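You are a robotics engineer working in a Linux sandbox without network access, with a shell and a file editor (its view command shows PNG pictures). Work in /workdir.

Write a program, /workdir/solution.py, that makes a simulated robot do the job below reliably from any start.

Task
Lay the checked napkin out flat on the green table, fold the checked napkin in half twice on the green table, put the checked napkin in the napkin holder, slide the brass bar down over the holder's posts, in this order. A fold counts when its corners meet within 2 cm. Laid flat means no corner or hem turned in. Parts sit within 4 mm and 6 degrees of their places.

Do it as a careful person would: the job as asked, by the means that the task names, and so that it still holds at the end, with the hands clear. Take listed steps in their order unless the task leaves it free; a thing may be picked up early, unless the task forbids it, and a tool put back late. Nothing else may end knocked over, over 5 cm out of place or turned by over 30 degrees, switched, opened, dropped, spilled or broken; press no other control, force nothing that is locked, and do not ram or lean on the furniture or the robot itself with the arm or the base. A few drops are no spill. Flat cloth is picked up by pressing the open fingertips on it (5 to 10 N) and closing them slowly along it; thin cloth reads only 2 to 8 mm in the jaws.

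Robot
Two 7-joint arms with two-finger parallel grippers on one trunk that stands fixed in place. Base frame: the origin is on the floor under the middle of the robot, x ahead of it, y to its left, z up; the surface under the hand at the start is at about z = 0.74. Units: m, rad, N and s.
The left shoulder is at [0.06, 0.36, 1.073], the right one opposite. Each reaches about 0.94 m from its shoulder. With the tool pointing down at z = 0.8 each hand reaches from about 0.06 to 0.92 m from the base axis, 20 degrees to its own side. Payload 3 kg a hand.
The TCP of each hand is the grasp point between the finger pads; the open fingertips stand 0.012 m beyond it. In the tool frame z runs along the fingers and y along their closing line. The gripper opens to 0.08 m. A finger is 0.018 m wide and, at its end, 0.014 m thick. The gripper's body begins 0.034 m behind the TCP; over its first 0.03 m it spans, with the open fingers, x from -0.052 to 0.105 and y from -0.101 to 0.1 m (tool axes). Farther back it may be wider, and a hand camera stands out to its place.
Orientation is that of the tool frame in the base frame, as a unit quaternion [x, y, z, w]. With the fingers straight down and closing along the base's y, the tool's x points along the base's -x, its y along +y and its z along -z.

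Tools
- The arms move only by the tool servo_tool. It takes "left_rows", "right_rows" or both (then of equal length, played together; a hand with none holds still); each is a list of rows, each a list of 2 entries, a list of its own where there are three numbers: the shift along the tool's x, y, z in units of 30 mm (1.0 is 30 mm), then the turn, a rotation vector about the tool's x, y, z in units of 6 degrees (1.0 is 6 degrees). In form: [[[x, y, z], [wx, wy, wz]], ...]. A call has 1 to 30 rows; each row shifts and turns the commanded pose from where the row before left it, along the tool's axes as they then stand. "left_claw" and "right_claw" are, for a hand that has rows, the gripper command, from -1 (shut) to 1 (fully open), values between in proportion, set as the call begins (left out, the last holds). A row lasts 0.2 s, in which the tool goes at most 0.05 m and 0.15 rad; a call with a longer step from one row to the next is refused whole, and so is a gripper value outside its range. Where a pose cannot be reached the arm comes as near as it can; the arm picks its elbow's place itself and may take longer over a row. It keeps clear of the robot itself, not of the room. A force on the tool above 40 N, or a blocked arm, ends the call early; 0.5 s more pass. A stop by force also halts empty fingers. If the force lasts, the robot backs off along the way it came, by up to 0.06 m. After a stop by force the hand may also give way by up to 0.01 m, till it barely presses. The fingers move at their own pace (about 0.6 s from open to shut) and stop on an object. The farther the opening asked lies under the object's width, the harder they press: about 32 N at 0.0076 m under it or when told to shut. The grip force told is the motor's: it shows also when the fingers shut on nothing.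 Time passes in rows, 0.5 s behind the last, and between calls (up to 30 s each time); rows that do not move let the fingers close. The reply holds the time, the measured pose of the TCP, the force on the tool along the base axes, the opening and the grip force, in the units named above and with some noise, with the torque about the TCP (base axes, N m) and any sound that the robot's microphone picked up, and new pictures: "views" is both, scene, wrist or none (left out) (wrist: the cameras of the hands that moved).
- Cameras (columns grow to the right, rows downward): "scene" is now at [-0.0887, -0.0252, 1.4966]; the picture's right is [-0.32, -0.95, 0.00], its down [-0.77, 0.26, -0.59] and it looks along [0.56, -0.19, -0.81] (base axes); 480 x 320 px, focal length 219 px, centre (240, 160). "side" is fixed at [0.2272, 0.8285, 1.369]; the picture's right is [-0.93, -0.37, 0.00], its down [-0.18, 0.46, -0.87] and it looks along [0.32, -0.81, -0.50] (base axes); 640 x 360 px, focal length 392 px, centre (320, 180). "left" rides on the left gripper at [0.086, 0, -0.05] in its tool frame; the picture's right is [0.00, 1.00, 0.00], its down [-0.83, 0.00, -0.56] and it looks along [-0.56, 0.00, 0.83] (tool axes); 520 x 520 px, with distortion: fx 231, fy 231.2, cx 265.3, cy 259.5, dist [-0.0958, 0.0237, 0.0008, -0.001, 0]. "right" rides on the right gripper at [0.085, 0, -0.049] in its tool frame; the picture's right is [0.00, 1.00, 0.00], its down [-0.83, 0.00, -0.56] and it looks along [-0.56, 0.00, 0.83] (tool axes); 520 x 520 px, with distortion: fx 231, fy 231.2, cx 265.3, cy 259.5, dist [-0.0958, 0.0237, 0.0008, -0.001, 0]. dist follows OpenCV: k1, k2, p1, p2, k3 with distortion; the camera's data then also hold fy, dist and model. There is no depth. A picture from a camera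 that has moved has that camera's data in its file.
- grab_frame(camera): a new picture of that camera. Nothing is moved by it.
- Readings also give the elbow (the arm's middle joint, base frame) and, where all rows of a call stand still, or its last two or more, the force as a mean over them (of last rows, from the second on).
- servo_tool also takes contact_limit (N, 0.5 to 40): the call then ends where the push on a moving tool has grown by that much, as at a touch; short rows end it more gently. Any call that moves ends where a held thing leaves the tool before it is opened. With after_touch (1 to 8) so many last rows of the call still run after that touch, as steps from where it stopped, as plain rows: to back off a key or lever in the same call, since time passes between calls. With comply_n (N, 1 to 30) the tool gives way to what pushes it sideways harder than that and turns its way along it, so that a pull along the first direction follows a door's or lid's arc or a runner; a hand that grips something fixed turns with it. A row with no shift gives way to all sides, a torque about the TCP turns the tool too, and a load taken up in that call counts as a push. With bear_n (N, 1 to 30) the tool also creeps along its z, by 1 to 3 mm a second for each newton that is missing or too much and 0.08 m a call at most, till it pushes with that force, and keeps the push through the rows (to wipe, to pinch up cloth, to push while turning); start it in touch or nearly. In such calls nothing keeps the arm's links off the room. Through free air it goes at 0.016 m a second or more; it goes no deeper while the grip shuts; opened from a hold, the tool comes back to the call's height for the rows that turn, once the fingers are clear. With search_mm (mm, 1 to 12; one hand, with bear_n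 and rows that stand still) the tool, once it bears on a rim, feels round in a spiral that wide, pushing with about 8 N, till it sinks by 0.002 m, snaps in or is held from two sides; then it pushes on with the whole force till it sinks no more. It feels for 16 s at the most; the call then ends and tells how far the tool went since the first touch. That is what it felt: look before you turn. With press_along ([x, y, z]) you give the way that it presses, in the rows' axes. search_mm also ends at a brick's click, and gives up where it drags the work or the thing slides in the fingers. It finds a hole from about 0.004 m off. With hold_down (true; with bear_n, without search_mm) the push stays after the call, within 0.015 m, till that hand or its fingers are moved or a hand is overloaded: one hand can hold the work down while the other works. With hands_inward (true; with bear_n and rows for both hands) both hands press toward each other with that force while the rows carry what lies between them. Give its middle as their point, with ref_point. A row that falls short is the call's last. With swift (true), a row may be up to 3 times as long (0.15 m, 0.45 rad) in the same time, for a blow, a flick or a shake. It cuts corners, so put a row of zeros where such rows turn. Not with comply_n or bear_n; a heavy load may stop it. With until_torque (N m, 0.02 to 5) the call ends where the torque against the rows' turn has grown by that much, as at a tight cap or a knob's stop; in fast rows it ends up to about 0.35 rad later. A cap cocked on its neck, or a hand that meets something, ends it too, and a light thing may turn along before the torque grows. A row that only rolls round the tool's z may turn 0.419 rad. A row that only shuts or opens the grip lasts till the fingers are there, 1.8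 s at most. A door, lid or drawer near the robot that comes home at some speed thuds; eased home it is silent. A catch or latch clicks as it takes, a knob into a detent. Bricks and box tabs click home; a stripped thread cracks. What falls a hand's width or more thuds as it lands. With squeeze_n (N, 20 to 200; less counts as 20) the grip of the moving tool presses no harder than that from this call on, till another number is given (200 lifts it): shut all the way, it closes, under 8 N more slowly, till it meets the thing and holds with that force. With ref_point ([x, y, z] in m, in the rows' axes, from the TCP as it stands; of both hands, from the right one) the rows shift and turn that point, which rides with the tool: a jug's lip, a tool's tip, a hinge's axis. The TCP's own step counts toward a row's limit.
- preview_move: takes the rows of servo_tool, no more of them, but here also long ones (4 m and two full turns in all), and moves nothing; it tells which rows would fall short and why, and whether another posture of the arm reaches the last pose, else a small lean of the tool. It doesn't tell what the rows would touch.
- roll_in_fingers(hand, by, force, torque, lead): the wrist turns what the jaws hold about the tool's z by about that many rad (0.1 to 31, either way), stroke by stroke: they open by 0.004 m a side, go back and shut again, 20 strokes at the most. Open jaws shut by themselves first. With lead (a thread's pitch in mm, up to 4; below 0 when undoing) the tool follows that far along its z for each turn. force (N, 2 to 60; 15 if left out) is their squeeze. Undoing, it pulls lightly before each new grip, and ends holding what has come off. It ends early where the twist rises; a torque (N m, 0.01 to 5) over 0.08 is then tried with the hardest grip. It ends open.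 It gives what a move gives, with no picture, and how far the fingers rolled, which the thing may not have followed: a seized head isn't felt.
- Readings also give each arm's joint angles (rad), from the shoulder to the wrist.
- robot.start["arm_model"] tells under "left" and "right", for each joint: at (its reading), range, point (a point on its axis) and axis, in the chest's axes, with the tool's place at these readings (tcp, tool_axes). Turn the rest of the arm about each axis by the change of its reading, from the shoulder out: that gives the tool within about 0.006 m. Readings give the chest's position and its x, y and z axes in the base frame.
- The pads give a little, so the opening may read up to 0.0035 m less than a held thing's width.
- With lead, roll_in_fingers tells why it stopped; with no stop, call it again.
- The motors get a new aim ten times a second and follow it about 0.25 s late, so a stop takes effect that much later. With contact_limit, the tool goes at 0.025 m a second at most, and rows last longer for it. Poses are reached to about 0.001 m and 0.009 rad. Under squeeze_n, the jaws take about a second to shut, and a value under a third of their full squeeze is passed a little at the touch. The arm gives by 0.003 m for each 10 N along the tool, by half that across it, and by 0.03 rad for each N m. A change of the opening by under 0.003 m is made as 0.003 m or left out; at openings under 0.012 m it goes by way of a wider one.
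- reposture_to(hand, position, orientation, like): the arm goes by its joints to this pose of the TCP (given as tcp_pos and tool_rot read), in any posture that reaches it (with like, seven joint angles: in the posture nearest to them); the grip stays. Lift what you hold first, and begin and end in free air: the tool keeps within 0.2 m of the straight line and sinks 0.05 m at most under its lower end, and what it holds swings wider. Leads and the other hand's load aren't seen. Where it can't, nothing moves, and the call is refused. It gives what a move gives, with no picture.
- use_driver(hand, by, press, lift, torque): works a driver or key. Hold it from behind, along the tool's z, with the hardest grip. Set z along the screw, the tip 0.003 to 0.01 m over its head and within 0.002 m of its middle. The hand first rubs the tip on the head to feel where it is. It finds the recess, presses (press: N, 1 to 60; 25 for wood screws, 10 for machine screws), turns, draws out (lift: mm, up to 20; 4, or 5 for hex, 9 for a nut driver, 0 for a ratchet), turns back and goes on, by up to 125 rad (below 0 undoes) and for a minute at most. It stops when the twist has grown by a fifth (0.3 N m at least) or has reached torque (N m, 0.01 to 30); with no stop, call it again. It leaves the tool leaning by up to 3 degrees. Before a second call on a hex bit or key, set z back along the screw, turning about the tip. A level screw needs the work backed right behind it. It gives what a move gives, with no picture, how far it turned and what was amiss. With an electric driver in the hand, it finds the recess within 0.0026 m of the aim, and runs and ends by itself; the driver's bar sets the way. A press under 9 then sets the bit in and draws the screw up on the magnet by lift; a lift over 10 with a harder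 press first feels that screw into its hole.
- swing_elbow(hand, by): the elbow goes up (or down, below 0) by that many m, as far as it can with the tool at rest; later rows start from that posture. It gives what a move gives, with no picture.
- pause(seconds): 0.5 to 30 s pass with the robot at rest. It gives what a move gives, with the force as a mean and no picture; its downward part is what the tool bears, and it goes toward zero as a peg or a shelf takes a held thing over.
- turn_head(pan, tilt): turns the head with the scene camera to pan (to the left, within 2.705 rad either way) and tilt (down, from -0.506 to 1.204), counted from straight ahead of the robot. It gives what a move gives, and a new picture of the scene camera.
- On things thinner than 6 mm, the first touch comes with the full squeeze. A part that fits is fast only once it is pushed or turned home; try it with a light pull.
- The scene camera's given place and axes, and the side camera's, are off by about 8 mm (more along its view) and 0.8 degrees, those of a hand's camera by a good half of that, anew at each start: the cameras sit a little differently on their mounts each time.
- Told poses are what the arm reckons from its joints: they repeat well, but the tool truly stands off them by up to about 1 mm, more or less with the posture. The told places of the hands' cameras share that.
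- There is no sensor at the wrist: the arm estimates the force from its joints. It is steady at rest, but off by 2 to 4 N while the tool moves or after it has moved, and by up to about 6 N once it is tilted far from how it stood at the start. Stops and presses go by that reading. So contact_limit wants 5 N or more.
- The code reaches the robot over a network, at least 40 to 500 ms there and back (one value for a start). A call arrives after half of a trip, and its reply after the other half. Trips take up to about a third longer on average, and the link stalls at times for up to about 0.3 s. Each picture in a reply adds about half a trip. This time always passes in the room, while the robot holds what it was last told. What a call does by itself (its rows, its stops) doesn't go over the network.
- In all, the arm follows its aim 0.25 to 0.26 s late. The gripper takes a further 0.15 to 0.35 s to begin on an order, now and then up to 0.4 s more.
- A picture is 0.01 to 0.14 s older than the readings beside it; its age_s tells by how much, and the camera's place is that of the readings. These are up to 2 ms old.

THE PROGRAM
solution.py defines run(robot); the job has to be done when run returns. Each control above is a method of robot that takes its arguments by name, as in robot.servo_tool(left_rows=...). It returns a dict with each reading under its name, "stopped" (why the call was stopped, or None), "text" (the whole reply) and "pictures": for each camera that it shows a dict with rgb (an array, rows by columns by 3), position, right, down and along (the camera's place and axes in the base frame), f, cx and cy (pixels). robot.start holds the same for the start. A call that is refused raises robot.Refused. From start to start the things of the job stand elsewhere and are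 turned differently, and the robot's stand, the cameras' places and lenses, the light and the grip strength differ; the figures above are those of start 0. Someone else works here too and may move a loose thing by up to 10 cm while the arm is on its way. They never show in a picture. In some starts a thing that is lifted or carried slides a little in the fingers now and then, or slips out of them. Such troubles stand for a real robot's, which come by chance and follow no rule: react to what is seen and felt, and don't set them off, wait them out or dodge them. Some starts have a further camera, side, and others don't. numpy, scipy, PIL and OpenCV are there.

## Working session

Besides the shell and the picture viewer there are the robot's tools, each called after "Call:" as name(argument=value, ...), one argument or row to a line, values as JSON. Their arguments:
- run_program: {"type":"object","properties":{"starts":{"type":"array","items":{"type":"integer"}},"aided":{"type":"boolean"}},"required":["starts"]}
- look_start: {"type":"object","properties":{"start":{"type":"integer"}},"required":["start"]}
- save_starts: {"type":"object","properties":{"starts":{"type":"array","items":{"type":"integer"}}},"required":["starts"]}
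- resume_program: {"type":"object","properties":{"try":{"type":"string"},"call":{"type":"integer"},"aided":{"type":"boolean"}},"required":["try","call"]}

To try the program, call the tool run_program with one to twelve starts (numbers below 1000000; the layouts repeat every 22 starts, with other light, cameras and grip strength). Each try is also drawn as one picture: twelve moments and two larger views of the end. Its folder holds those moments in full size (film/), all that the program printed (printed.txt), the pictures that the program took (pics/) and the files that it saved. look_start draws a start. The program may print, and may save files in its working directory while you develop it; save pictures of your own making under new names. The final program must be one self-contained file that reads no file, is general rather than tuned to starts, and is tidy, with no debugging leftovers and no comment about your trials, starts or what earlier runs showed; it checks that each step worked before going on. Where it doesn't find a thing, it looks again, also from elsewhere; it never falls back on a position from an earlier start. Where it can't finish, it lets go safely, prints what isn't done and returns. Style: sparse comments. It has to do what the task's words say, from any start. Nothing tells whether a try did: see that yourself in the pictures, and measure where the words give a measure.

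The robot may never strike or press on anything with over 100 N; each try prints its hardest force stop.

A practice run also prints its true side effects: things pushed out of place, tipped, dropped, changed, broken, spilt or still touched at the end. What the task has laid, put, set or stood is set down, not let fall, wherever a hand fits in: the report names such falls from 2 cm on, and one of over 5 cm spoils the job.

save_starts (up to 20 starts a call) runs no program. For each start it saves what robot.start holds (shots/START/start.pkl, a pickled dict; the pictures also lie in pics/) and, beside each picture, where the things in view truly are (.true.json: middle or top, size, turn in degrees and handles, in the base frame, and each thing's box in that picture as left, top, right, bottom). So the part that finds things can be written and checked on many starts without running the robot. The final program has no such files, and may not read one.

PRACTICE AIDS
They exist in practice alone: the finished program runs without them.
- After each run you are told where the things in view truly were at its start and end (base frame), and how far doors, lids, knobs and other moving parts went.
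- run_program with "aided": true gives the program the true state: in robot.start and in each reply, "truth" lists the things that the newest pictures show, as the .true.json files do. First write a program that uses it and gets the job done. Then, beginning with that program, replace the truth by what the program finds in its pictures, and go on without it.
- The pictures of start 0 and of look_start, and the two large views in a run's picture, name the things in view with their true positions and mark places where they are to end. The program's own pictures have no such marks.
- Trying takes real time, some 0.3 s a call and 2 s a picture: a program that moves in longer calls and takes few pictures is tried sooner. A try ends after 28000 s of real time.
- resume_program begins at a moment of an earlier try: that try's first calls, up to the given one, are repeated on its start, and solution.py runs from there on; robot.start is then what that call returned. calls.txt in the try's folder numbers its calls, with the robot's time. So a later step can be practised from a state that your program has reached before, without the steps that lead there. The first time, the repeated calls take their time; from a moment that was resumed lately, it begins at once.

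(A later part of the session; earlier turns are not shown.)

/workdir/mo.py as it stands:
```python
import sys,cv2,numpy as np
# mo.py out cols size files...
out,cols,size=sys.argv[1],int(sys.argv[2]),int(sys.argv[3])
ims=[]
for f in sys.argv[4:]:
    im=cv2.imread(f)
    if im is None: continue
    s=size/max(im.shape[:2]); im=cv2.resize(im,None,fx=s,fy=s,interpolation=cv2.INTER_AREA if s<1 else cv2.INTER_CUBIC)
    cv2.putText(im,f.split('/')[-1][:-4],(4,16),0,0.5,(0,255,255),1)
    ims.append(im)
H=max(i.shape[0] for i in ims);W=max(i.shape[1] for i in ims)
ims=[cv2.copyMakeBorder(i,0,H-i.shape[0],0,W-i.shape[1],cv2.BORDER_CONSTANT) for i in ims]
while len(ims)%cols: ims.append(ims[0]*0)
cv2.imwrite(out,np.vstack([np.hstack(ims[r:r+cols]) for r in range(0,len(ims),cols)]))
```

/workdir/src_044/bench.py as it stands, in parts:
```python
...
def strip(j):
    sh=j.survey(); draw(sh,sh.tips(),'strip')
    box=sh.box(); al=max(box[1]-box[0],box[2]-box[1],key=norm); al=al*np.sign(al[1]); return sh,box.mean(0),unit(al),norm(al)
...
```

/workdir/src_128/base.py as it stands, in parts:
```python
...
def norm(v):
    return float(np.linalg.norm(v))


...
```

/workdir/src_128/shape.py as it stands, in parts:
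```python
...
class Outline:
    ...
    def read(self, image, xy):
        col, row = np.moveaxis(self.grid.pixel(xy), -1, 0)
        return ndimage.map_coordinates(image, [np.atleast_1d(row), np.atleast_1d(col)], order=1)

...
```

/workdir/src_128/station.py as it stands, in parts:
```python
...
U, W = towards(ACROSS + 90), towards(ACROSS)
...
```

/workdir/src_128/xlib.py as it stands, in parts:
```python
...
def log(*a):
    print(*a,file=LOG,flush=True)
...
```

View /tmp/a.png

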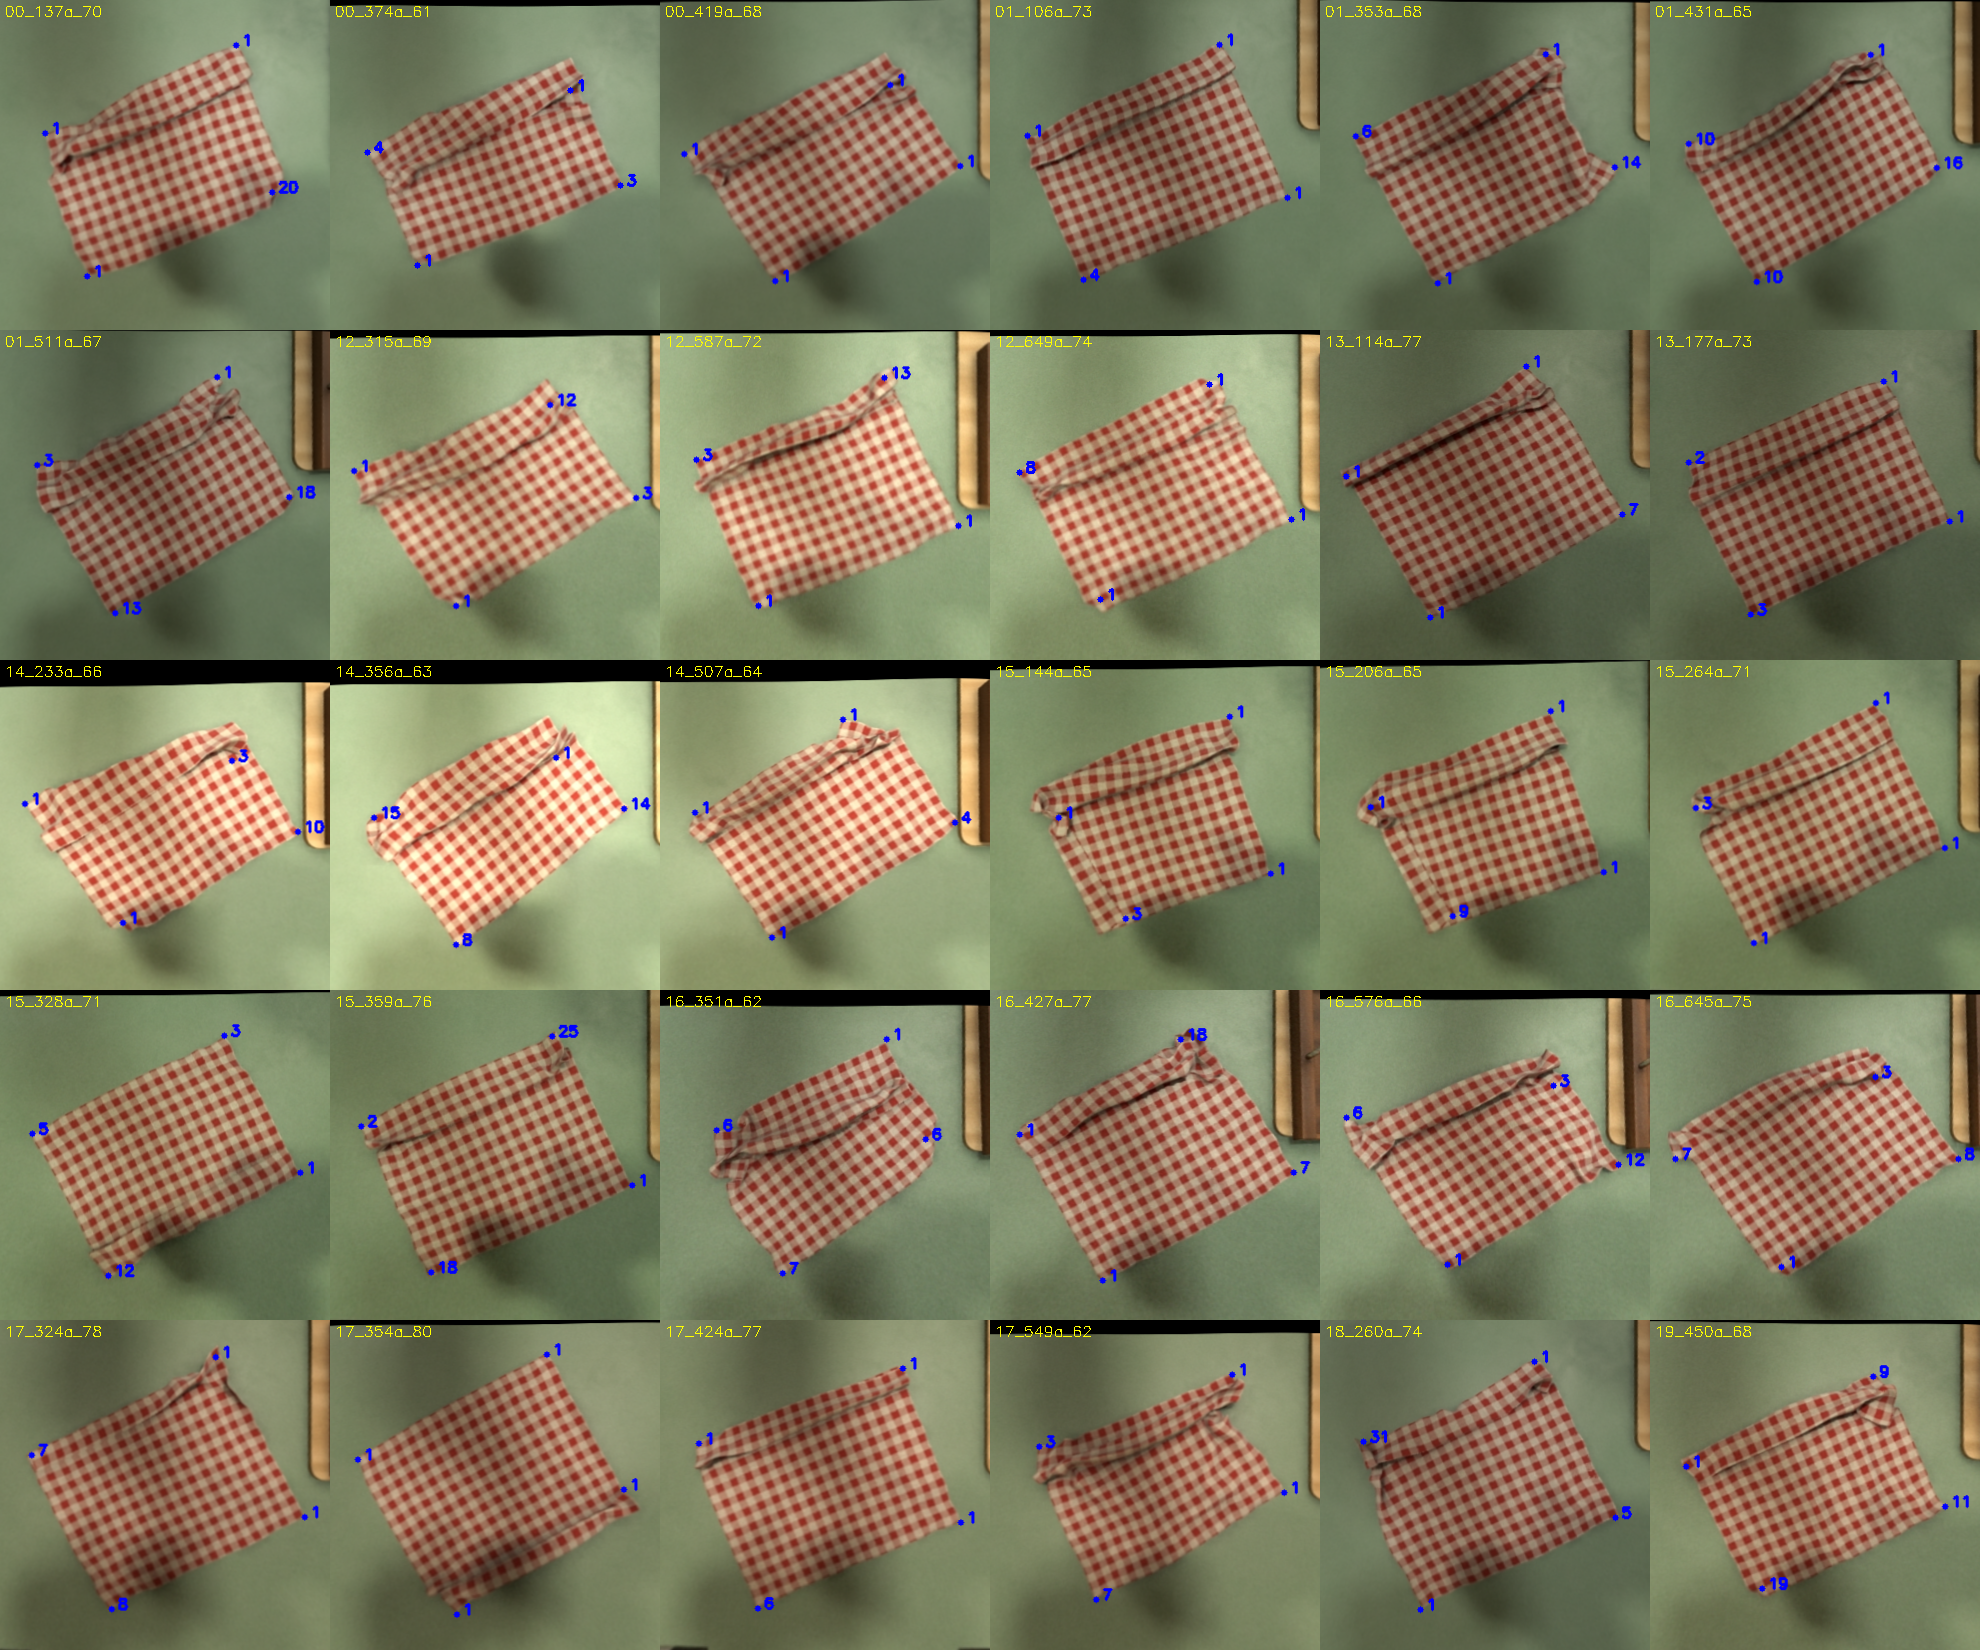

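```bash
cd /workdir && cat > t23.py <<'E'
import re,sys,glob,numpy as np
np.set_printoptions(precision=0,suppress=True,linewidth=200)
for run in sorted(glob.glob('/workdir/runs/%s_start*'%sys.argv[1])):
    L=open(run+'/log.txt').read().split('\n')
    K=[(i,np.array(eval(m[2])),float(m[3]),int(m[1])) for i,l in enumerate(L) for m in [re.search(r'K call (\d+) real \d+ (\[\[.+\]\]) ([\d.]+) top',l)] if m and m[2]!='[[]]']
    for n in range(1,len(K)-1):
        if not any(l.startswith('   drag') for l in L[K[n][0]:K[n+1][0]]): continue
        seg=L[K[n-1][0]:K[n][0]]; f=lambda l:[np.array(x.split(),float) for x in re.findall(r'\[([^\]]*)\] Fz',l)]
        t=[l for l in seg if l.startswith('touch')]; ld=[l for l in seg if l.startswith('laid')]; lf=[l for l in seg if l.startswith('lift')]
        if not t or not ld: continue
        g=f(t[0]); e=f(ld[0]); k0,k1=K[n-1][1],K[n][1]; out=[]
        w=(g[1]-g[0])[:2]; w/=np.linalg.norm(w); u=np.array([-w[1],w[0]]); u*=np.sign((k0.mean(0)-g[0])[:2]@u)
        W=np.array([.423,-.906]); U=np.array([.906,.423]); U*=np.sign((k1.mean(0)-e[0])[:2]@U)
        for h in (0,1):
            i=np.argmin(np.linalg.norm(k0-g[h],axis=1)); d=(g[h]-k0[i])[:2]*1000; d1=(e[h]-k1[i])[:2]*1000
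            out.append('in %3.0f side %3.0f z%2.0f -> out %4.0f side %3.0f'%(d@u,d@w*(1-2*h),1000*(k0[i][2]-.74),d1@U,d1@W*(1-2*h)))
        print(run[-2:],K[n][3],'%.2f'%K[n-1][2],' | '.join(out),'gaps',[float(x) for x in re.findall(r' g([\d.]+)',lf[0])],'chord %.0f'%np.degrees(np.arctan2(w[1],w[0])),[l.split()[1] for l in seg if 'span' in l][0],'%.2f'%K[n+1][2],'far' if U[0]<0 else '')
E
python3 t23.py 128
```

```text
t0 137 0.52 in -55 side  20 z 1 -> out   42 side  11 | in -12 side  17 z 2 -> out -177 side  39 gaps [0.0022, 0.0024] chord -53 0.292 0.96 
t0 374 0.57 in  56 side  18 z 1 -> out   -0 side  -7 | in -32 side  35 z12 -> out -142 side  34 gaps [0.0022, 0.0031] chord -42 0.283 0.89 
t0 419 0.94 in  24 side  -1 z 1 -> out   -5 side   3 | in  53 side  19 z 3 -> out   32 side  14 gaps [0.002, 0.002] chord -69 0.297 0.92 
t1 106 0.82 in  52 side  17 z 1 -> out   33 side  10 | in  56 side  18 z 1 -> out   31 side   4 gaps [0.002, 0.0022] chord -73 0.299 0.92 
t1 353 0.78 in  62 side  15 z 1 -> out   43 side  -3 | in  62 side  16 z 8 -> out   48 side  10 gaps [0.0022, 0.0022] chord -63 0.295 0.88 
t1 431 0.72 in  35 side  24 z 1 -> out   39 side   7 | in  41 side  16 z 5 -> out   35 side  12 gaps [0.0025, 0.0022] chord -64 0.278 0.78 
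t1 511 0.82 in  53 side  23 z 1 -> out   39 side  20 | in  53 side  19 z 5 -> out   33 side  20 gaps [0.0022, 0.002] chord -66 0.256 0.92 
12 315 0.58 in  46 side  -4 z 1 -> out   16 side  -6 | in  59 side  17 z 7 -> out   51 side  17 gaps [0.0017, 0.0024] chord -82 0.290 0.89 
12 587 0.72 in  24 side  30 z10 -> out   31 side  47 | in  60 side  18 z 3 -> out   40 side  10 gaps [0.002, 0.002] chord -72 0.245 0.96 
12 649 0.96 in  42 side  26 z 1 -> out   36 side  21 | in  56 side  18 z 3 -> out   38 side  29 gaps [0.0017, 0.002] chord -66 0.259 0.98 
13 114 0.84 in  57 side  20 z 1 -> out   61 side   6 | in  57 side  22 z 1 -> out   24 side  14 gaps [0.0022, 0.0018] chord -70 0.286 0.85 
13 177 0.83 in  57 side  19 z 1 -> out   28 side  13 | in  46 side   8 z26 -> out   43 side   9 gaps [0.0022, 0.0022] chord -62 0.288 0.99 
14 233 0.77 in  62 side  26 z17 -> out  -23 side  20 | in  57 side  15 z 1 -> out   50 side  20 gaps [0.0017, 0.002] chord -36 0.260 0.87 
14 356 0.63 in  27 side  10 z 1 -> out   -8 side -11 | in  48 side  18 z13 -> out   29 side  19 gaps [0.002, 0.0017] chord -64 0.272 0.83 
14 507 0.70 in  56 side  17 z 1 -> out   54 side -12 | in  60 side   9 z13 -> out   23 side  -9 gaps [0.0026, 0.0017] chord -59 0.277 0.66 
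15 144 0.68 in  54 side  28 z 1 -> out   37 side  29 | in   7 side  32 z 1 -> out    6 side  13 gaps [0.0019, 0.002] chord -46 0.249 0.82 
15 206 0.86 in  58 side  23 z 1 -> out   47 side  11 | in  18 side  -9 z 1 -> out   30 side  25 gaps [0.0019, 0.0022] chord -70 0.265 0.87 
15 264 0.87 in  61 side  24 z 1 -> out   37 side  30 | in  21 side   5 z 1 -> out    6 side  28 gaps [0.0018, 0.0023] chord -72 0.246 0.97 
15 328 0.81 in  56 side  23 z 1 -> out   15 side  16 | in  48 side  12 z22 -> out   33 side  13 gaps [0.0022, 0.0022] chord -63 0.290 0.79 far
15 359 0.79 in  56 side  18 z 4 -> out   37 side  13 | in  59 side  15 z 6 -> out   42 side  16 gaps [0.0019, 0.0019] chord -73 0.284 0.99 
16 351 0.61 in  29 side  37 z 5 -> out   62 side  31 | in  53 side   7 z33 -> out   48 side   8 gaps [0.0024, 0.002] chord -53 0.247 0.87 
16 427 0.82 in  41 side   7 z16 -> out   52 side  -2 | in  55 side  16 z 1 -> out   26 side   6 gaps [0.0016, 0.0016] chord -72 0.270 0.83 
16 576 0.52 in  61 side  25 z 1 -> out  -21 side  30 | in  55 side  18 z 7 -> out   65 side  17 gaps [0.0018, 0.0018] chord -49 0.248 0.82 
16 645 0.88 in  25 side  18 z 2 -> out    1 side   0 | in  50 side  14 z11 -> out   14 side   9 gaps [0.0018, 0.0016] chord -71 0.306 0.82 
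17 324 0.64 in  31 side  32 z 8 -> out   37 side  16 | in  39 side  22 z 1 -> out   19 side  11 gaps [0.002, 0.002] chord -66 0.277 0.79 
17 354 0.79 in  59 side  22 z 1 -> out    4 side  14 | in  57 side  16 z 8 -> out   67 side   4 gaps [0.0014, 0.0024] chord -65 0.282 0.85 far
17 424 0.85 in  35 side  22 z 1 -> out    8 side  21 | in  44 side  17 z 1 -> out   38 side  14 gaps [0.002, 0.002] chord -66 0.282 0.87 
17 549 0.53 in  37 side  48 z 1 -> out   27 side  39 | in  53 side  18 z 5 -> out   52 side  -6 gaps [0.0027, 0.0024] chord -64 0.266 0.91 
18 260 0.68 in  55 side  15 z 1 -> out   42 side   7 | in  49 side -21 z19 -> out   40 side  -9 gaps [0.0019, 0.0025] chord -62 0.279 0.95 
19 450 0.69 in  46 side  16 z11 -> out   26 side  18 | in  54 side  17 z 5 -> out   21 side  18 gaps [0.0022, 0.0022] chord -31 0.270 0.80 
19 484 0.80 in  70 side  21 z12 -> out  -24 side  13 | in  66 side   0 z19 -> out   21 side  -3 gaps [0.0017, 0.002] chord -82 0.281 0.70 far
19 517 0.70 in  54 side  13 z13 -> out   46 side   8 | in  55 side  19 z 1 -> out   44 side  24 gaps [0.002, 0.002] chord -57 0.285 0.99 
20 198 0.67 in  56 side  22 z 1 -> out   40 side  23 | in  54 side  18 z 1 -> out   29 side  14 gaps [0.0017, 0.002] chord -62 0.282 0.98 
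20 475 0.75 in  20 side  23 z 1 -> out   -5 side  41 | in  52 side  19 z 1 -> out   36 side  15 gaps [0.0017, 0.0023] chord -62 0.241 0.74 
21 93 0.63 in  55 side  16 z 1 -> out   16 side  -0 | in  59 side   4 z 1 -> out   32 side   6 gaps [0.002, 0.0017] chord -53 0.284 0.86 
21 159 0.89 in  42 side  11 z16 -> out   27 side  12 | in  54 side  20 z 7 -> out   41 side  21 gaps [0.0019, 0.002] chord -62 0.279 0.88 far
21 326 0.59 in  41 side  22 z 1 -> out   23 side  25 | in  42 side  -0 z 1 -> out   39 side  27 gaps [0.0022, 0.0018] chord -91 0.260 0.95 
21 607 0.73 in  55 side  20 z 1 -> out   40 side   7 | in  54 side  19 z 8 -> out   48 side  13 gaps [0.0019, 0.0018] chord -64 0.282 0.92 
```

```bash
cd /workdir && for s in 15 1 13; do echo == $s; grep -v "^pair\|K call\|PREVIEW\|flat?" runs/128_start$s/log.txt | grep -B1 -A1 '!!' | sed 's/(the readings are from after the stop); the commanded pose is now the measured one//; s/the force on the tool passed its limit at/F/' | cut -c1-170 | head -48; done
```

```text
== 15
lift t125 | l [ 0.399 -0.313  0.778] Fz-0.9 g0.0035 41.8 | r [ 0.48  -0.537  0.782] Fz1.0 g0.0025 40.7
   !! 68 servo_tool 129.2 stopped in row 3 (right hand): the force on the tool changed by as much as was asked; the commanded pose now lies on the row's line, as far alon
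   span 0.239
--
lift t171 | l [ 0.681 -0.166  0.78 ] Fz-0.3 g0.0025 10.3 | r [ 0.768 -0.389  0.78 ] Fz0.9 g0.0038 5.6
   !! 88 servo_tool 180.3 stopped in row 15 (right hand): the force on the tool changed by as much as was asked; the commanded pose now lies on the row's line, as far alo
   span 0.358
--
lift t274 | l [ 0.476 -0.277  0.777] Fz-0.9 g0.0019 38.7 | r [ 0.65  -0.459  0.781] Fz-0.5 g0.002 32.8
   !! 137 servo_tool 278.2 stopped in row 3 (right hand): the force on the tool changed by as much as was asked; the commanded pose now lies on the row's line, as far alo
   span 0.249
--
stroked t312 | l [ 0.325 -0.379  0.755] Fz9.2 g0.0058 1.7 | r [ 0.407 -0.598  0.756] Fz8.9 g0.0038 1.6
   !! 157 servo_tool 313.2 left hand out of reach, approached as far as the arm can: row 2 (row 2: the arm would meet the other arm; short by 0.007 m and 0.0 rad)
   !! 158 servo_tool 314.7 left hand out of reach, approached as far as the arm can: row 1 (row 1: the arm would meet the other arm; short by 0.031 m and 0.0 rad)
   !! 159 servo_tool 315.6 left hand out of reach, approached as far as the arm can: row 1 (row 1: the arm would meet the other arm; short by 0.031 m and 0.0 rad)
REPOSTURE left [ 0.323 -0.379  0.776] [0.42 0.35 1.01]
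--
lift t374 | l [ 0.437 -0.317  0.779] Fz0.5 g0.0019 40.5 | r [ 0.525 -0.565  0.781] Fz-0.8 g0.0022 41.1
   !! 198 servo_tool 378.3 stopped in row 4 (right hand): the force on the tool changed by as much as was asked; the commanded pose now lies on the row's line, as far alo
   span 0.265
--
SURVEY 77 share 0.919
   !! 233 servo_tool 437.2 stopped in row 3 (right hand): F 40 N 
   !! 234 servo_tool 438.6 stopped in row 2 (right hand): F 40 N 
   !! 235 servo_tool 439.8 stopped in row 2 (right hand): F 40 N 
   !! 236 servo_tool 441.3 stopped in row 2 (right hand): F 40 N 
   !! 237 servo_tool 443.1 stopped in row 2 (right hand): F 40 N 
   !! 238 servo_tool 444.3 stopped in row 2 (right hand): F 40 N 
   !! 239 servo_tool 445.6 stopped in row 2 (right hand): F 40 N 
   !! 240 servo_tool 446.8 stopped in row 2 (right hand): F 40 N 
touch6 [-1.] [0.] t447 | r [ 0.42  -0.353  0.754] Fz2.5 g0.0598 0.0
--
lift t474 | l [ 0.448 -0.341  0.781] Fz-0.9 g0.0018 40.6 | r [ 0.524 -0.576  0.781] Fz0.4 g0.0023 32.6
   !! 257 servo_tool 478.3 stopped in row 3 (right hand): the force on the tool changed by as much as was asked; the commanded pose now lies on the row's line, as far alo
   span 0.246
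--
lift t549 | l [ 0.645 -0.212  0.779] Fz-1.4 g0.0028 8.7 | r [ 0.777 -0.465  0.78 ] Fz-0.5 g0.0066 19.5
   !! 300 servo_tool 553.5 stopped in row 4 (right hand): the force on the tool changed by as much as was asked; the commanded pose now lies on the row's line, as far alo
   span 0.292
--
laid t562 | l [ 0.316 -0.377  0.763] Fz1.6 g0.003 10.7 | r [ 0.445 -0.644  0.763] Fz2.2 g0.0022 41.3
   !! 305 servo_tool 565.2 left hand out of reach, approached as far as the arm can: row 3 (row 3: the arm would meet the other arm; short by 0.004 m and 0.0 rad)
   !! 306 servo_tool 566.6 left hand out of reach, approached as far as the arm can: row 1 (row 1: the arm would meet the other arm; short by 0.037 m and 0.0 rad)
   !! 307 servo_tool 567.4 left hand out of reach, approached as far as the arm can: row 1 (row 1: the arm would meet the other arm; short by 0.037 m and 0.0 rad)
REPOSTURE left [ 0.295 -0.388  0.796] [0.42 0.35 1.01]
--
lift t593 | l [ 0.483 -0.274  0.779] Fz-2.4 g0.0022 13.7 | r [ 0.617 -0.533  0.781] Fz1.6 g0.0022 34.8
== 1
SURVEY 88 share 0.473
   !! 54 servo_tool 108.8 stopped in row 1 (right hand): F 40 N 
touch6 [-1.] [0.] t114 | r [ 0.409 -0.497  0.754] Fz3.8 g0.0599 0.0
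   !! 60 servo_tool 116.7 stopped in row 1 (right hand): F 40 N 
shut t118 | r [ 0.409 -0.497  0.754] Fz2.9 g0.0025 24.2
--
lift t149 | l [ 0.405 -0.361  0.78 ] Fz1.0 g0.0022 23.7 | r [ 0.476 -0.573  0.782] Fz0.1 g0.0022 4.3
   !! 80 servo_tool 153.4 stopped in row 4 (right hand): the force on the tool changed by as much as was asked; the commanded pose now lies on the row's line, as far alon
   span 0.229
   stations [ 0.325 -0.417] [ 0.715 -0.235]
   !! 83 servo_tool 161.6 the left forearm leant on something, up to 5 N / stopped in row 25 (left hand): F 40 N 
   !! 84 servo_tool 162.6 stopped in row 2 (left hand): F 40 N 
laid t163 | l [ 0.686 -0.24   0.779] Fz29.8 g0.0022 23.6 | r [ 0.79  -0.453  0.776] Fz-0.3 g0.0022 4.9
--
lift t188 | l [ 0.535 -0.301  0.781] Fz0.1 g0.002 20.9 | r [ 0.622 -0.585  0.78 ] Fz0.3 g0.0022 13.9
   !! 99 servo_tool 191.6 stopped in row 4 (right hand): the force on the tool changed by as much as was asked; the commanded pose now lies on the row's line, as far alon
   span 0.299
--
touch3 [26.] [0.] t304 | r [ 0.524 -0.407  0.754] Fz17.9 g0.0546 0.2
   !! 167 servo_tool 304.7 stopped in row 3 (right hand): F 40 N 
touch2 [30.] [0.] t307 | r [ 0.526 -0.405  0.754] Fz18.1 g0.0428 0.2
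   !! 171 servo_tool 308.5 stopped in row 3 (right hand): F 40 N 
touch2 [40.] [0.] t311 | r [ 0.53  -0.404  0.754] Fz18.0 g0.0314 0.0
   !! 175 servo_tool 312.4 stopped in row 3 (right hand): F 40 N 
touch2 [58.] [2.] t317 | r [ 0.531 -0.405  0.754] Fz18.2 g0.0185 0.0
   !! 180 servo_tool 318.0 stopped in row 3 (right hand): F 40 N 
shut t319 | r [ 0.534 -0.406  0.754] Fz10.4 g0.0031 6.2
--
lift t439 | l [ 0.438 -0.318  0.779] Fz1.1 g0.0034 24.6 | r [ 0.517 -0.574  0.781] Fz-0.8 g0.0123 21.4
   !! 254 servo_tool 443.4 stopped in row 5 (right hand): the force on the tool changed by as much as was asked; the commanded pose now lies on the row's line, as far alo
   span 0.290
--
lift t481 | l [ 0.668 -0.193  0.781] Fz0.6 g0.0042 4.7 | r [ 0.781 -0.465  0.78 ] Fz-0.3 g0.0126 24.7
   !! 274 servo_tool 488.1 stopped in row 11 (left hand): the held thing left the tool; the commanded pose is now the measured one
   span 0.377
   stations [ 0.319 -0.404] [ 0.709 -0.222]
   !! 277 servo_tool 497.3 the left forearm leant on something, up to 15 N / stopped in row 25 (left hand): the arm was blocked (forearm on something outside); the comman
   !! 278 servo_tool 498.2 the left forearm leant on something, up to 24 N / stopped in row 1 (left hand): the arm was blocked (forearm on something outside); the command
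laid t498 | l [ 0.697 -0.223  0.774] Fz0.4 g0.0 18.5 | r [ 0.856 -0.565  0.763] Fz0.1 g0.0126 23.8
   !! 279 servo_tool 500.3 the left forearm leant on something, up to 18 N
REPOSTURE left [0.417 0.349 1.01 ] [0.42 0.35 1.01]
--
lift t588 | l [ 0.421 -0.352  0.779] Fz0.8 g0.0022 23.9 | r [ 0.478 -0.568  0.781] Fz-0.4 g0.0022 24.0
   !! 325 servo_tool 593.2 stopped in row 4 (right hand): the force on the tool changed by as much as was asked; the commanded pose now lies on the row's line, as far alo
   span 0.232
   stations [ 0.325 -0.417] [ 0.715 -0.236]
   !! 328 servo_tool 602.1 stopped in row 25 (left hand): F 40 N 
   !! 329 servo_tool 603.1 stopped in row 2 (left hand): F 40 N 
== 13
SURVEY 88 share 0.441
   !! 58 servo_tool 117.6 stopped in row 1 (right hand): F 40 N 
   !! 60 servo_tool 121.2 stopped in row 2 (right hand): F 40 N 
   !! 61 servo_tool 123.2 stopped in row 2 (right hand): F 40 N 
   !! 62 servo_tool 124.9 stopped in row 2 (right hand): F 40 N 
   !! 63 servo_tool 126.4 stopped in row 2 (right hand): F 40 N 
   !! 64 servo_tool 128.7 stopped in row 2 (right hand): F 40 N 
touch6 [0.] [-1.] t129 | r [ 0.42  -0.45   0.754] Fz0.2 g0.0598 0.1
--
lift t173 | l [ 0.358 -0.335  0.779] Fz1.1 g0.0029 5.1 | r [ 0.486 -0.536  0.781] Fz-0.7 g0.0122 26.7
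   !! 86 servo_tool 177.8 stopped in row 3 (right hand): the force on the tool changed by as much as was asked; the commanded pose now lies on the row's line, as far alon
   span 0.239
--
lift t218 | l [ 0.538 -0.279  0.78 ] Fz-2.6 g0.0022 28.0 | r [ 0.636 -0.544  0.78 ] Fz-0.9 g0.0018 23.0
   !! 107 servo_tool 222.8 stopped in row 4 (right hand): the force on the tool changed by as much as was asked; the commanded pose now lies on the row's line, as far alo
   span 0.286
--
lift t299 | l [ 0.404 -0.342  0.779] Fz0.2 g0.0022 5.5 | r [ 0.498 -0.608  0.781] Fz-1.7 g0.0022 28.0
   !! 150 servo_tool 305.1 stopped in row 4 (right hand): the force on the tool changed by as much as was asked; the commanded pose now lies on the row's line, as far alo
   span 0.292
   stations [ 0.319 -0.377] [ 0.709 -0.195]
   !! 153 servo_tool 315.4 stopped in row 26 (left hand): F 40 N 
laid t316 | l [ 0.702 -0.19   0.764] Fz4.2 g0.0022 4.9 | r [ 0.831 -0.459  0.761] Fz0.0 g0.0022 28.1
--
lift t346 | l [ 0.529 -0.287  0.778] Fz-1.8 g0.0022 27.5 | r [ 0.666 -0.546  0.78 ] Fz-0.6 g0.0022 27.6
   !! 170 servo_tool 349.8 stopped in row 3 (right hand): the force on the tool changed by as much as was asked; the commanded pose now lies on the row's line, as far alo
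   span 0.288
--
touch2 [25.] [1.] t474 | r [ 0.526 -0.411  0.755] Fz17.2 g0.0547 0.0
   !! 234 servo_tool 475.6 stopped in row 3 (right hand): F 40 N 
touch2 [28.] [0.] t479 | r [ 0.528 -0.408  0.755] Fz19.7 g0.0425 0.1
   !! 238 servo_tool 479.9 stopped in row 3 (right hand): F 40 N 
touch2 [41.] [2.] t485 | r [ 0.53  -0.407  0.755] Fz18.5 g0.0306 0.2
   !! 243 servo_tool 486.3 stopped in row 3 (right hand): F 40 N 
touch2 [52.] [-1.] t489 | r [ 0.532 -0.404  0.755] Fz20.4 g0.018 0.1
   !! 247 servo_tool 490.6 stopped in row 3 (right hand): F 40 N 
shut t492 | r [ 0.533 -0.403  0.755] Fz15.2 g0.0036 28.2
--
lift t780 | l [ 0.444 -0.322  0.778] Fz-1.2 g0.0025 28.3 | r [ 0.589 -0.545  0.78 ] Fz-1.5 g0.0029 27.9
   !! 437 servo_tool 784.2 stopped in row 4 (right hand): the force on the tool changed by as much as was asked; the commanded pose now lies on the row's line, as far alo
   span 0.269
--
lift t854 | l [ 0.621 -0.213  0.776] Fz0.7 g0.0032 27.6 | r [ 0.825 -0.405  0.775] Fz-1.4 g0.005 2.8
   !! 471 servo_tool 860.4 stopped in row 5 (right hand): the force on the tool changed by as much as was asked; the commanded pose now lies on the row's line, as far alo
   span 0.296
--
lift t970 | l [ 0.459 -0.313  0.778] Fz-2.3 g0.0025 28.2 | r [ 0.591 -0.572  0.78 ] Fz-1.5 g0.0036 28.7
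   !! 524 servo_tool 976.5 stopped in row 9 (right hand): the force on the tool changed by as much as was asked; the commanded pose now lies on the row's line, as far alo
```

```bash
cd /workdir && python3 - <<'E'
import glob
for f in sorted(glob.glob('runs/128_*/log.txt')):
    n=0; rolls=[]
    for l in open(f):
        if 'K call' in l: n=0; rolls=[]
        if 'passed its limit' in l: n+=1
        if l.startswith('touch'): rolls.append(l.split()[1].strip('[.]'))
        if l.startswith('TRIAL'): print(f[14:16],l.strip()[:150],'stops',n,rolls)
E
grep -v "^pair\|PREVIEW" runs/124*/log.txt | cut -c1-200 | tail -22
```

```text
0/ TRIAL 6 0 gap 2.0 [[4, 26, 1], [7, 28, 1]] [[43, 22, 36], [7, 28, 1]] inner 37 stops 0 ['-6', '-6', '-1']
0/ TRIAL 1 0 gap 10.1 [[-1, 31, 1], [-9, 16, 1]] [[14, 36, 1], [44, 12, 31]] inner 52 stops 0 ['1', '5', '8', '19']
1/ TRIAL 2 1 gap 3.1 [[5, 22, 6], [8, 19, 4]] [[53, 7, 66], [54, 9, 48]] inner 51 stops 4 ['26', '30', '40', '58']
1/ TRIAL 2 0 gap 2.8 [[8, 21, 1], [8, 25, 13]] [[69, 19, 40], [68, 23, 61]] inner 51 stops 0 ['-22', '-22', '-19', '11']
1/ TRIAL 5 0 gap 12.6 [[11, 22, 3], [3, 22, 11]] [[76, 24, 8], [79, 22, 20]] inner 71 stops 0 ['2', '4', '7', '11']
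13 TRIAL 3 1 gap 3.6 [[3, 25, 1], [3, 17, 1]] [[54, 26, 42], [54, 20, 39]] inner 51 stops 4 ['25', '28', '41', '52']
13 TRIAL 6 1 gap 4.0 [[1, 26, 1], [0, 8, 1]] [[45, 22, 42], [54, 19, 38]] inner 37 stops 0 ['29', '39', '42']
13 TRIAL 1 0 gap 11.9 [[7, 18, 8], [4, 23, 11]] [[35, 21, 3], [63, 18, 55]] inner 52 stops 0 ['-24', '-21', '-10', '13']
13 TRIAL 4 0 gap 3.2 [[0, 23, 5], [13, 24, 3]] [[78, 23, 26], [80, 23, 21]] inner 71 stops 0 ['-1', '5', '9', '14']
15 TRIAL 0 1 gap 2.5 [[2, 25, 1], [-3, 25, 3]] [[62, 17, 20], [57, 23, 29]] inner 52 stops 0 ['5', '5', '8', '9']
18 TRIAL 5 1 gap 9.5 [[5, 21, 8], [11, 20, 7]] [[77, 25, 29], [75, 23, 25]] inner 71 stops 0 ['-1', '1', '6', '5']
19 TRIAL 7 1 gap 2.8 [[2, 23, 3], [7, 23, 1]] [[78, 21, 40], [78, 12, 41]] inner 72 stops 4 ['16', '20', '23', '27', '39', '51']
20 TRIAL 6 1 gap 4.0 [[-2, 24, 1], [4, 29, 1]] [[53, 25, 39], [45, 25, 44]] inner 37 stops 0 ['6', '3', '3']
20 TRIAL 1 1 gap 2.3 [[1, 23, 1], [2, 21, 1]] [[64, 20, 21], [57, 17, 25]] inner 52 stops 1 ['8', '9', '12', '12']
21 TRIAL 3 1 gap 6.7 [[0, 23, 2], [9, 34, 1]] [[48, 22, 35], [51, 28, 70]] inner 51 stops 4 ['21', '28', '39', '48']
21 TRIAL 6 0 gap 3.0 [[10, 27, 1], [6, 32, 2]] [[54, 19, 43], [46, 21, 57]] inner 37 stops 0 ['-9', '-6', '5']
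21 TRIAL 2 1 gap 4.4 [[5, 22, 3], [7, 22, 2]] [[44, 17, 49], [54, 11, 46]] inner 51 stops 4 ['23', '26', '36', '49']
folded? 0.1770 0.3431 fill 0.961
   GAPS FOLDED max 6 21[-2, 6, 0] 30[-2, 3, -1] top 0.755 at [0.69, -0.242]
   smooth 0.74
   off [ 2.376 -1.102] 2.0220815619530796
   AT s [337, 39, 2] [4, 23, 2] [1, 17, 2] [335, 36, 1] tips [314, 589, 256] g 0.0798 0.0798
touch5 [ 10. -22.] [0. 0.] t471 | l [ 0.546 -0.291  0.756] Fz18.5 g0.0489 0.1 | r [ 0.624 -0.389  0.755] Fz20.8 g0.0486 0.1
touch1 [ 13. -24.] [0. 1.] t473 | l [ 0.549 -0.29   0.756] Fz17.2 g0.0366 0.0 | r [ 0.628 -0.387  0.755] Fz20.8 g0.0363 0.0
touch1 [ 15. -30.] [ 0. -1.] t476 | l [ 0.555 -0.287  0.756] Fz18.3 g0.024 0.0 | r [ 0.634 -0.383  0.755] Fz19.2 g0.0246 0.1
touch1 [ 16. -32.] [-0. -1.] t478 | l [ 0.559 -0.284  0.756] Fz19.3 g0.0141 5.1 | r [ 0.638 -0.379  0.755] Fz19.5 g0.0126 3.3
shut t482 | l [ 0.564 -0.281  0.756] Fz17.6 g0.003 14.6 | r [ 0.642 -0.377  0.755] Fz19.4 g0.0093 33.0
lift t484 | l [ 0.58  -0.265  0.772] Fz-1.1 g0.003 14.5 | r [ 0.657 -0.362  0.777] Fz0.6 g0.003 32.6
   AT up [332, 41, 2] [69, 17, 27] [69, 16, 16] [330, 38, 1] tips [70, -1, 20] g 0.003 0.003
EDGE [array([ 0.526, -0.309]), array([ 0.599, -0.402])] [0.799 0.602]
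laid t489 | l [ 0.747 -0.12   0.768] Fz1.4 g0.003 14.7 | r [ 0.823 -0.216  0.765] Fz3.2 g0.003 33.2
   GAPS loose max 31 10[-7, 6, 21] 20[-28, 13, 19] 21[-21, 6, -2] 30[-3, 2, 0] 31[4, -5, -21] 32[25, -11, -19] top 0.762 at [0.756, -0.186]
   AT loose [337, 39, 1] [329, 34, 22] [308, 30, 20] [334, 38, 1] tips [290, 12, 67] g 0.03 0.03
touch3 [ 28. -27.] [0. 1.] t500 | l [ 0.723 -0.139  0.758] Fz5.2 g0.0042 0.1 | r [ 0.8   -0.235  0.756] Fz5.6 g0.0042 0.0
smoothed t507 | l [ 0.751 -0.116  0.758] Fz6.5 g0.0798 0.8 | r [ 0.828 -0.212  0.756] Fz7.5 g0.0801 0.7
     K call 53 real 202 [[0.77, -0.075, 0.741], [0.776, -0.076, 0.753], [0.768, -0.086, 0.745], [0.766, -0.078, 0.741]] 0.27 top 0.755
folded? 0.1735 0.1828 fill 0.958
   GAPS FOLDED max 13 10[5, 4, 12] 20[-7, 9, 4] 21[-12, 5, -8] 30[-5, 1, 0] 31[-10, -3, -12] 32[2, -8, -4] top 0.755 at [0.755, -0.186]
   AT end [336, 40, 1] [340, 36, 13] [328, 32, 5] [331, 40, 1] tips [313, 590, 258] g 0.0795 0.0798
```

```bash
cd /workdir && for f in runs/118_*/log.txt; do if grep -q STOWED $f; then echo $f; grep "GAPS\|in?" $f | tail -7 | cut -c1-190; fi; done; grep -h -A3 "VARIANT.*br(" runs/*/log.txt | grep VARIANT | cut -c1-150 | head -30
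```

```text
runs/118_start3/log.txt
   GAPS FOLDED max 10 10[-2, 5, -5] 32[5, -9, 0] top 0.759 at [0.629, -0.299]
   GAPS loose max 36 10[-3, 3, -5] 20[-31, 18, 16] 21[-28, 15, 21] 30[-13, 10, 17] 31[-10, 7, 22] 32[18, -8, 1] top 0.763 at [0.701, -0.255]
   GAPS FOLDED max 19 10[-2, 3, -3] 20[-10, 16, 7] 21[-8, 13, 10] 30[0, 10, 5] 31[2, 7, 8] 32[9, -6, -2] top 0.757 at [0.7, -0.257]
   GAPS FOLDED max 19 10[-3, -2, -4] 20[-16, -10, 6] 21[-13, -9, 10] 30[-9, 0, 5] 31[-7, 2, 9] 32[7, 11, -1] top 0.757 at [0.696, -0.021]
   GAPS FOLDED max 19 10[-2, -3, -4] 20[-9, -17, 6] 21[-7, -13, 10] 30[-9, -5, 4] 31[-7, -2, 8] 32[0, 12, -2] top 0.757 at [0.697, -0.021]
   GAPS STOWED max 33 10[-12, -1, 7] 20[-8, -31, 0] 21[4, -30, -7] 30[1, -9, 0] 31[13, -8, -7] 32[9, 22, 0] top 0.783 at [0.439, -0.02]
in? 0.161 0.161 0.090
runs/118_start4/log.txt
   GAPS FOLDED max 12 21[1, -2, 0] 30[4, -11, 0] top 0.757 at [0.6, -0.325]
   GAPS loose max 28 10[17, -21, -18] 20[17, -23, -18] 21[0, -1, 0] 30[19, -10, 2] 31[2, 11, 20] 32[2, 13, 20] top 0.762 at [0.677, -0.285]
   GAPS FOLDED max 20 10[-5, -18, -12] 20[-5, -19, -12] 21[0, -1, 0] 30[5, -6, 0] 31[10, 11, 12] 32[10, 13, 12] top 0.759 at [0.678, -0.286]
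   GAPS FOLDED max 20 10[17, -6, -12] 20[19, -6, -12] 21[1, 0, 0] 30[7, 4, 0] 31[-10, 10, 12] 32[-12, 10, 12] top 0.758 at [0.704, -0.071]
   GAPS FOLDED max 22 10[20, 3, -12] 20[21, 3, -12] 21[1, 1, 0] 30[5, 7, 0] 31[-15, 4, 12] 32[-16, 4, 12] top 0.758 at [0.703, -0.07]
   GAPS STOWED max 13 10[-8, 10, 4] 20[-7, 8, 3] 21[2, -3, -1] 30[1, 6, 1] 31[9, -4, -3] 32[8, -1, -2] top 0.77 at [0.449, -0.075]
in? 0.165 0.166 0.088
runs/118_start5/log.txt
   GAPS FOLDED max 13 21[4, 13, 0] 30[-5, 7, 0] top 0.753 at [0.6, -0.324]
   GAPS loose max 70 10[9, 13, 4] 20[-61, 21, 5] 21[-69, 8, 1] 30[-4, 6, 0] 31[-12, -7, -4] 32[57, -15, -5] top 0.766 at [0.675, -0.283]
   GAPS FOLDED max 23 10[7, 13, 0] 20[0, 23, 5] 21[-7, 10, 5] 30[-4, 6, 0] 31[-12, -8, 0] 32[-5, -18, -5] top 0.758 at [0.676, -0.283]
   GAPS FOLDED max 25 10[-14, 8, 0] 20[-25, 1, 5] 21[-11, -7, 5] 30[-6, -4, 0] 31[8, -12, 0] 32[19, -4, -5] top 0.757 at [0.696, -0.071]
   GAPS FOLDED max 25 10[-16, 2, 0] 20[-24, -9, 4] 21[-7, -11, 4] 30[-4, -6, 0] 31[13, -8, 0] 32[20, 3, -4] top 0.757 at [0.695, -0.072]
   GAPS STOWED max 16 10[3, -4, -3] 20[0, -14, -4] 21[-3, -10, -1] 30[5, -16, 8] 31[1, -12, 11] 32[5, -2, 12] top 0.775 at [0.442, -0.072]
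in? 0.156 0.164 0.083
runs/118_start6/log.txt
   GAPS FOLDED max 16 10[-11, 12, -2] 32[4, -6, 0] top 0.758 at [0.659, -0.27]
   GAPS loose max 32 10[-10, 11, -6] 20[-29, 14, 17] 21[-19, 3, 23] 30[-25, 7, 18] 31[-15, -3, 24] 32[4, -6, 1] top 0.765 at [0.729, -0.224]
   GAPS FOLDED max 17 10[-8, 8, -8] 20[-14, 9, 4] 21[-5, 1, 12] 30[-12, 5, 4] 31[-4, -3, 12] 32[2, -5, 0] top 0.756 at [0.73, -0.225]
   GAPS FOLDED max 17 10[-8, -8, -8] 20[-9, -14, 5] 21[-1, -6, 13] 30[-4, -13, 4] 31[4, -5, 12] 32[5, 2, -1] top 0.756 at [0.744, -0.003]
   GAPS FOLDED max 18 10[-2, -13, -8] 20[-1, -18, 6] 21[1, -5, 14] 30[2, -14, 5] 31[4, -1, 13] 32[3, 4, -1] top 0.756 at [0.745, -0.002]
   GAPS STOWED max 33 10[14, -18, 9] 20[-18, -27, -1] 21[-32, -9, -10] 30[9, -19, 0] 31[-5, -2, -9] 32[27, 7, 1] top 0.777 at [0.486, -0.014]
in? 0.165 0.172 0.093
=== VARIANT br(j,-1)
=== VARIANT j.bring=lambda j=j: br(j,-1,up=()); stow(j,210)
=== VARIANT br(j,-1,COMB)
=== VARIANT br(j,1,COMB)
=== VARIANT br(j,-1,LEAN,hang=25)
=== VARIANT br(j,-1,LOW)
```

```bash
cd /workdir && for f in $(grep -l "VARIANT.*\(br(\|stow\)" runs/*/log.txt); do echo $f $(grep VARIANT $f | cut -c1-120); grep "AT \(hang\|laid\|free\|end\)" $f | cut -c1-170; done | tail -60
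```

```text
runs/068_start2/log.txt === VARIANT second(j); j.stow(); j.seat_bar(); gaps(b,"END")
runs/076_start2/log.txt === VARIANT j.stow()
runs/090_start2/log.txt === VARIANT stow(j)
   AT end [184, 82, -15] [174, 80, -15] [179, 77, -6] [195, 78, -9] tips [201, 81, 131] g 0.0801 top 0.756 max 21
runs/091_start2/log.txt === VARIANT stow(j)
   AT end [159, -256, -15] [151, -259, -15] [158, -265, -5] [180, -264, -6] tips [-20, 370, 242] g 0.0801 top 0.759 max 29
runs/094_start2/log.txt === VARIANT stow(j)
   AT end [156, 211, -15] [156, 201, -15] [160, 205, -5] [160, 211, -7] tips [315, 272, 281] g 0.0801 top 0.754 max 11
runs/095_start2/log.txt === VARIANT stow(j)
   AT hang [-71, 46, 85] [-77, 46, 77] [-114, 69, 81] [-130, 67, 87] tips [-111, 2, 227] g 0.0028 top 1.008 max 63
   AT laid [-64, 29, 1] [-76, 62, 1] [-80, 71, 11] [-76, 69, 13] tips [61, 0, 14] g 0.0032 top 0.791 max 45
   AT free [-64, 29, 1] [-76, 62, 1] [-80, 71, 11] [-76, 70, 12] tips [95, 0, 83] g 0.0252 top 0.787 max 45
   AT end [-64, 29, 1] [-76, 62, 1] [-80, 71, 11] [-76, 70, 12] tips [-24, 368, 242] g 0.0801 top 0.787 max 45
runs/096_start2/log.txt === VARIANT br(j,-1)
   AT hang [135, 63, 88] [132, 64, 80] [98, 68, 84] [86, 65, 90] tips [109, 0, 230] g 0.0028 top 1.01 max 49
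   AT laid [75, 76, 3] [80, 82, 1] [57, 70, 1] [61, 65, 0] tips [-59, 0, 16] g 0.0032 top 0.794 max 26
   AT free [76, 77, 3] [80, 82, 1] [58, 71, 1] [61, 65, 0] tips [-94, 1, 83] g 0.0248 top 0.795 max 25
runs/097_start2/log.txt === VARIANT j.bring=lambda j=j: br(j,-1,up=()); stow(j,210)
   AT hang [135, -76, 233] [137, -73, 245] [119, -77, 239] [121, -79, 232] tips [108, 0, 230] g 0.0032 top 1.005 max 18
   AT laid [-70, -82, 10] [-79, -80, 17] [-82, -38, 2] [-76, -50, 1] tips [-60, 1, 14] g 0.0035 top 0.787 max 46
   AT free [-71, -82, 1] [-84, -79, 3] [-84, -40, 3] [-77, -52, 1] tips [-95, 0, 82] g 0.0252 top 0.775 max 44
   AT end [-70, -82, 1] [-83, -79, 3] [-83, -40, 3] [-76, -52, 1] tips [-94, 0, 82] g 0.0252 top 0.775 max 44
runs/098_start2/log.txt === VARIANT br(j,-1,COMB)
   AT hang [195, 62, 87] [192, 63, 79] [157, 67, 84] [146, 64, 90] tips [171, -1, 229] g 0.0028 top 1.01 max 49
   AT laid [74, 82, 4] [79, 85, 3] [80, 66, 1] [73, 66, 1] tips [-59, -1, 16] g 0.0028 top 0.795 max 20
   AT free [42, 82, 4] [48, 84, 3] [48, 66, 1] [41, 65, 1] tips [-119, 0, 64] g 0.0157 top 0.78 max 20
runs/099_start2/log.txt === VARIANT br(j,1,COMB)
   AT hang [-134, 55, 87] [-138, 55, 79] [-174, 67, 83] [-188, 65, 89] tips [-169, -1, 229] g 0.0028 top 1.009 max 55
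   AT laid [-69, 59, 1] [-75, 85, 1] [-80, 68, 12] [-78, 66, 12] tips [60, -1, 16] g 0.0032 top 0.792 max 27
   AT free [-39, 59, 1] [-45, 85, 1] [-49, 68, 12] [-29, 75, 4] tips [120, 0, 64] g 0.0161 top 0.788 max 27
runs/100_start2/log.txt === VARIANT br(j,-1,LEAN,hang=25)
   AT hang [163, 65, 88] [163, 68, 79] [155, 48, 77] [146, 48, 83] tips [170, 0, 229] g 0.0028 top 1.008 max 26
   AT laid [75, 79, 3] [82, 80, 3] [81, 62, 1] [73, 63, 1] tips [-58, -1, 18] g 0.0028 top 0.797 max 19
   AT free [75, 79, 3] [81, 80, 3] [81, 62, 1] [73, 63, 1] tips [-99, -1, 74] g 0.0157 top 0.785 max 19
runs/101_start2/log.txt === VARIANT br(j,-1,LOW)
   AT hang [324, 64, 88] [322, 65, 80] [289, 68, 84] [276, 65, 90] tips [301, 0, 230] g 0.0028 top 1.01 max 48
   AT laid [78, 80, 4] [82, 82, 3] [80, 66, 1] [77, 63, 0] tips [-58, -1, 16] g 0.0028 top 0.795 max 20
   AT free [78, 80, 4] [83, 82, 3] [80, 66, 1] [76, 64, 1] tips [-99, -2, 74] g 0.0157 top 0.78 max 19
runs/102_start2/log.txt === VARIANT j.fold_strip() and stow(j,210)
   AT end [203, -3, 10] [300, 42, -7] [361, -18, -4] [360, -20, -15] tips [-21, 369, 243] g 0.0794 top 0.777 max 159
runs/109_start2/log.txt === VARIANT j.napkin=np.array([.626,-.297]); j.fold_strip() and stow(j,210)
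   AT hang [173, -51, 25] [186, -59, 8] [205, -66, 13] [225, -75, 24] tips [201, 1, 165] g 0.0024 top 0.944 max 57
   AT laid [66, -75, 0] [83, -75, 2] [82, -73, 4] [78, -75, 4] tips [-59, 1, 17] g 0.0024 top 0.794 max 17
   AT free [66, -75, 1] [83, -75, 2] [82, -73, 4] [76, -75, 4] tips [-100, 1, 85] g 0.0164 top 0.777 max 17
   AT end [66, -75, 1] [83, -75, 2] [82, -73, 4] [76, -75, 4] tips [-21, 369, 242] g 0.0801 top 0.777 max 17
```

```bash
cd /workdir && python3 mo.py /tmp/a.png 9 220 $(ls runs/128_start19/d*.png | head -27) $(ls runs/128_start18/d*.png | head -13) $(ls runs/128_start18/d*.png | tail -14)
```

```text
(no output)
```

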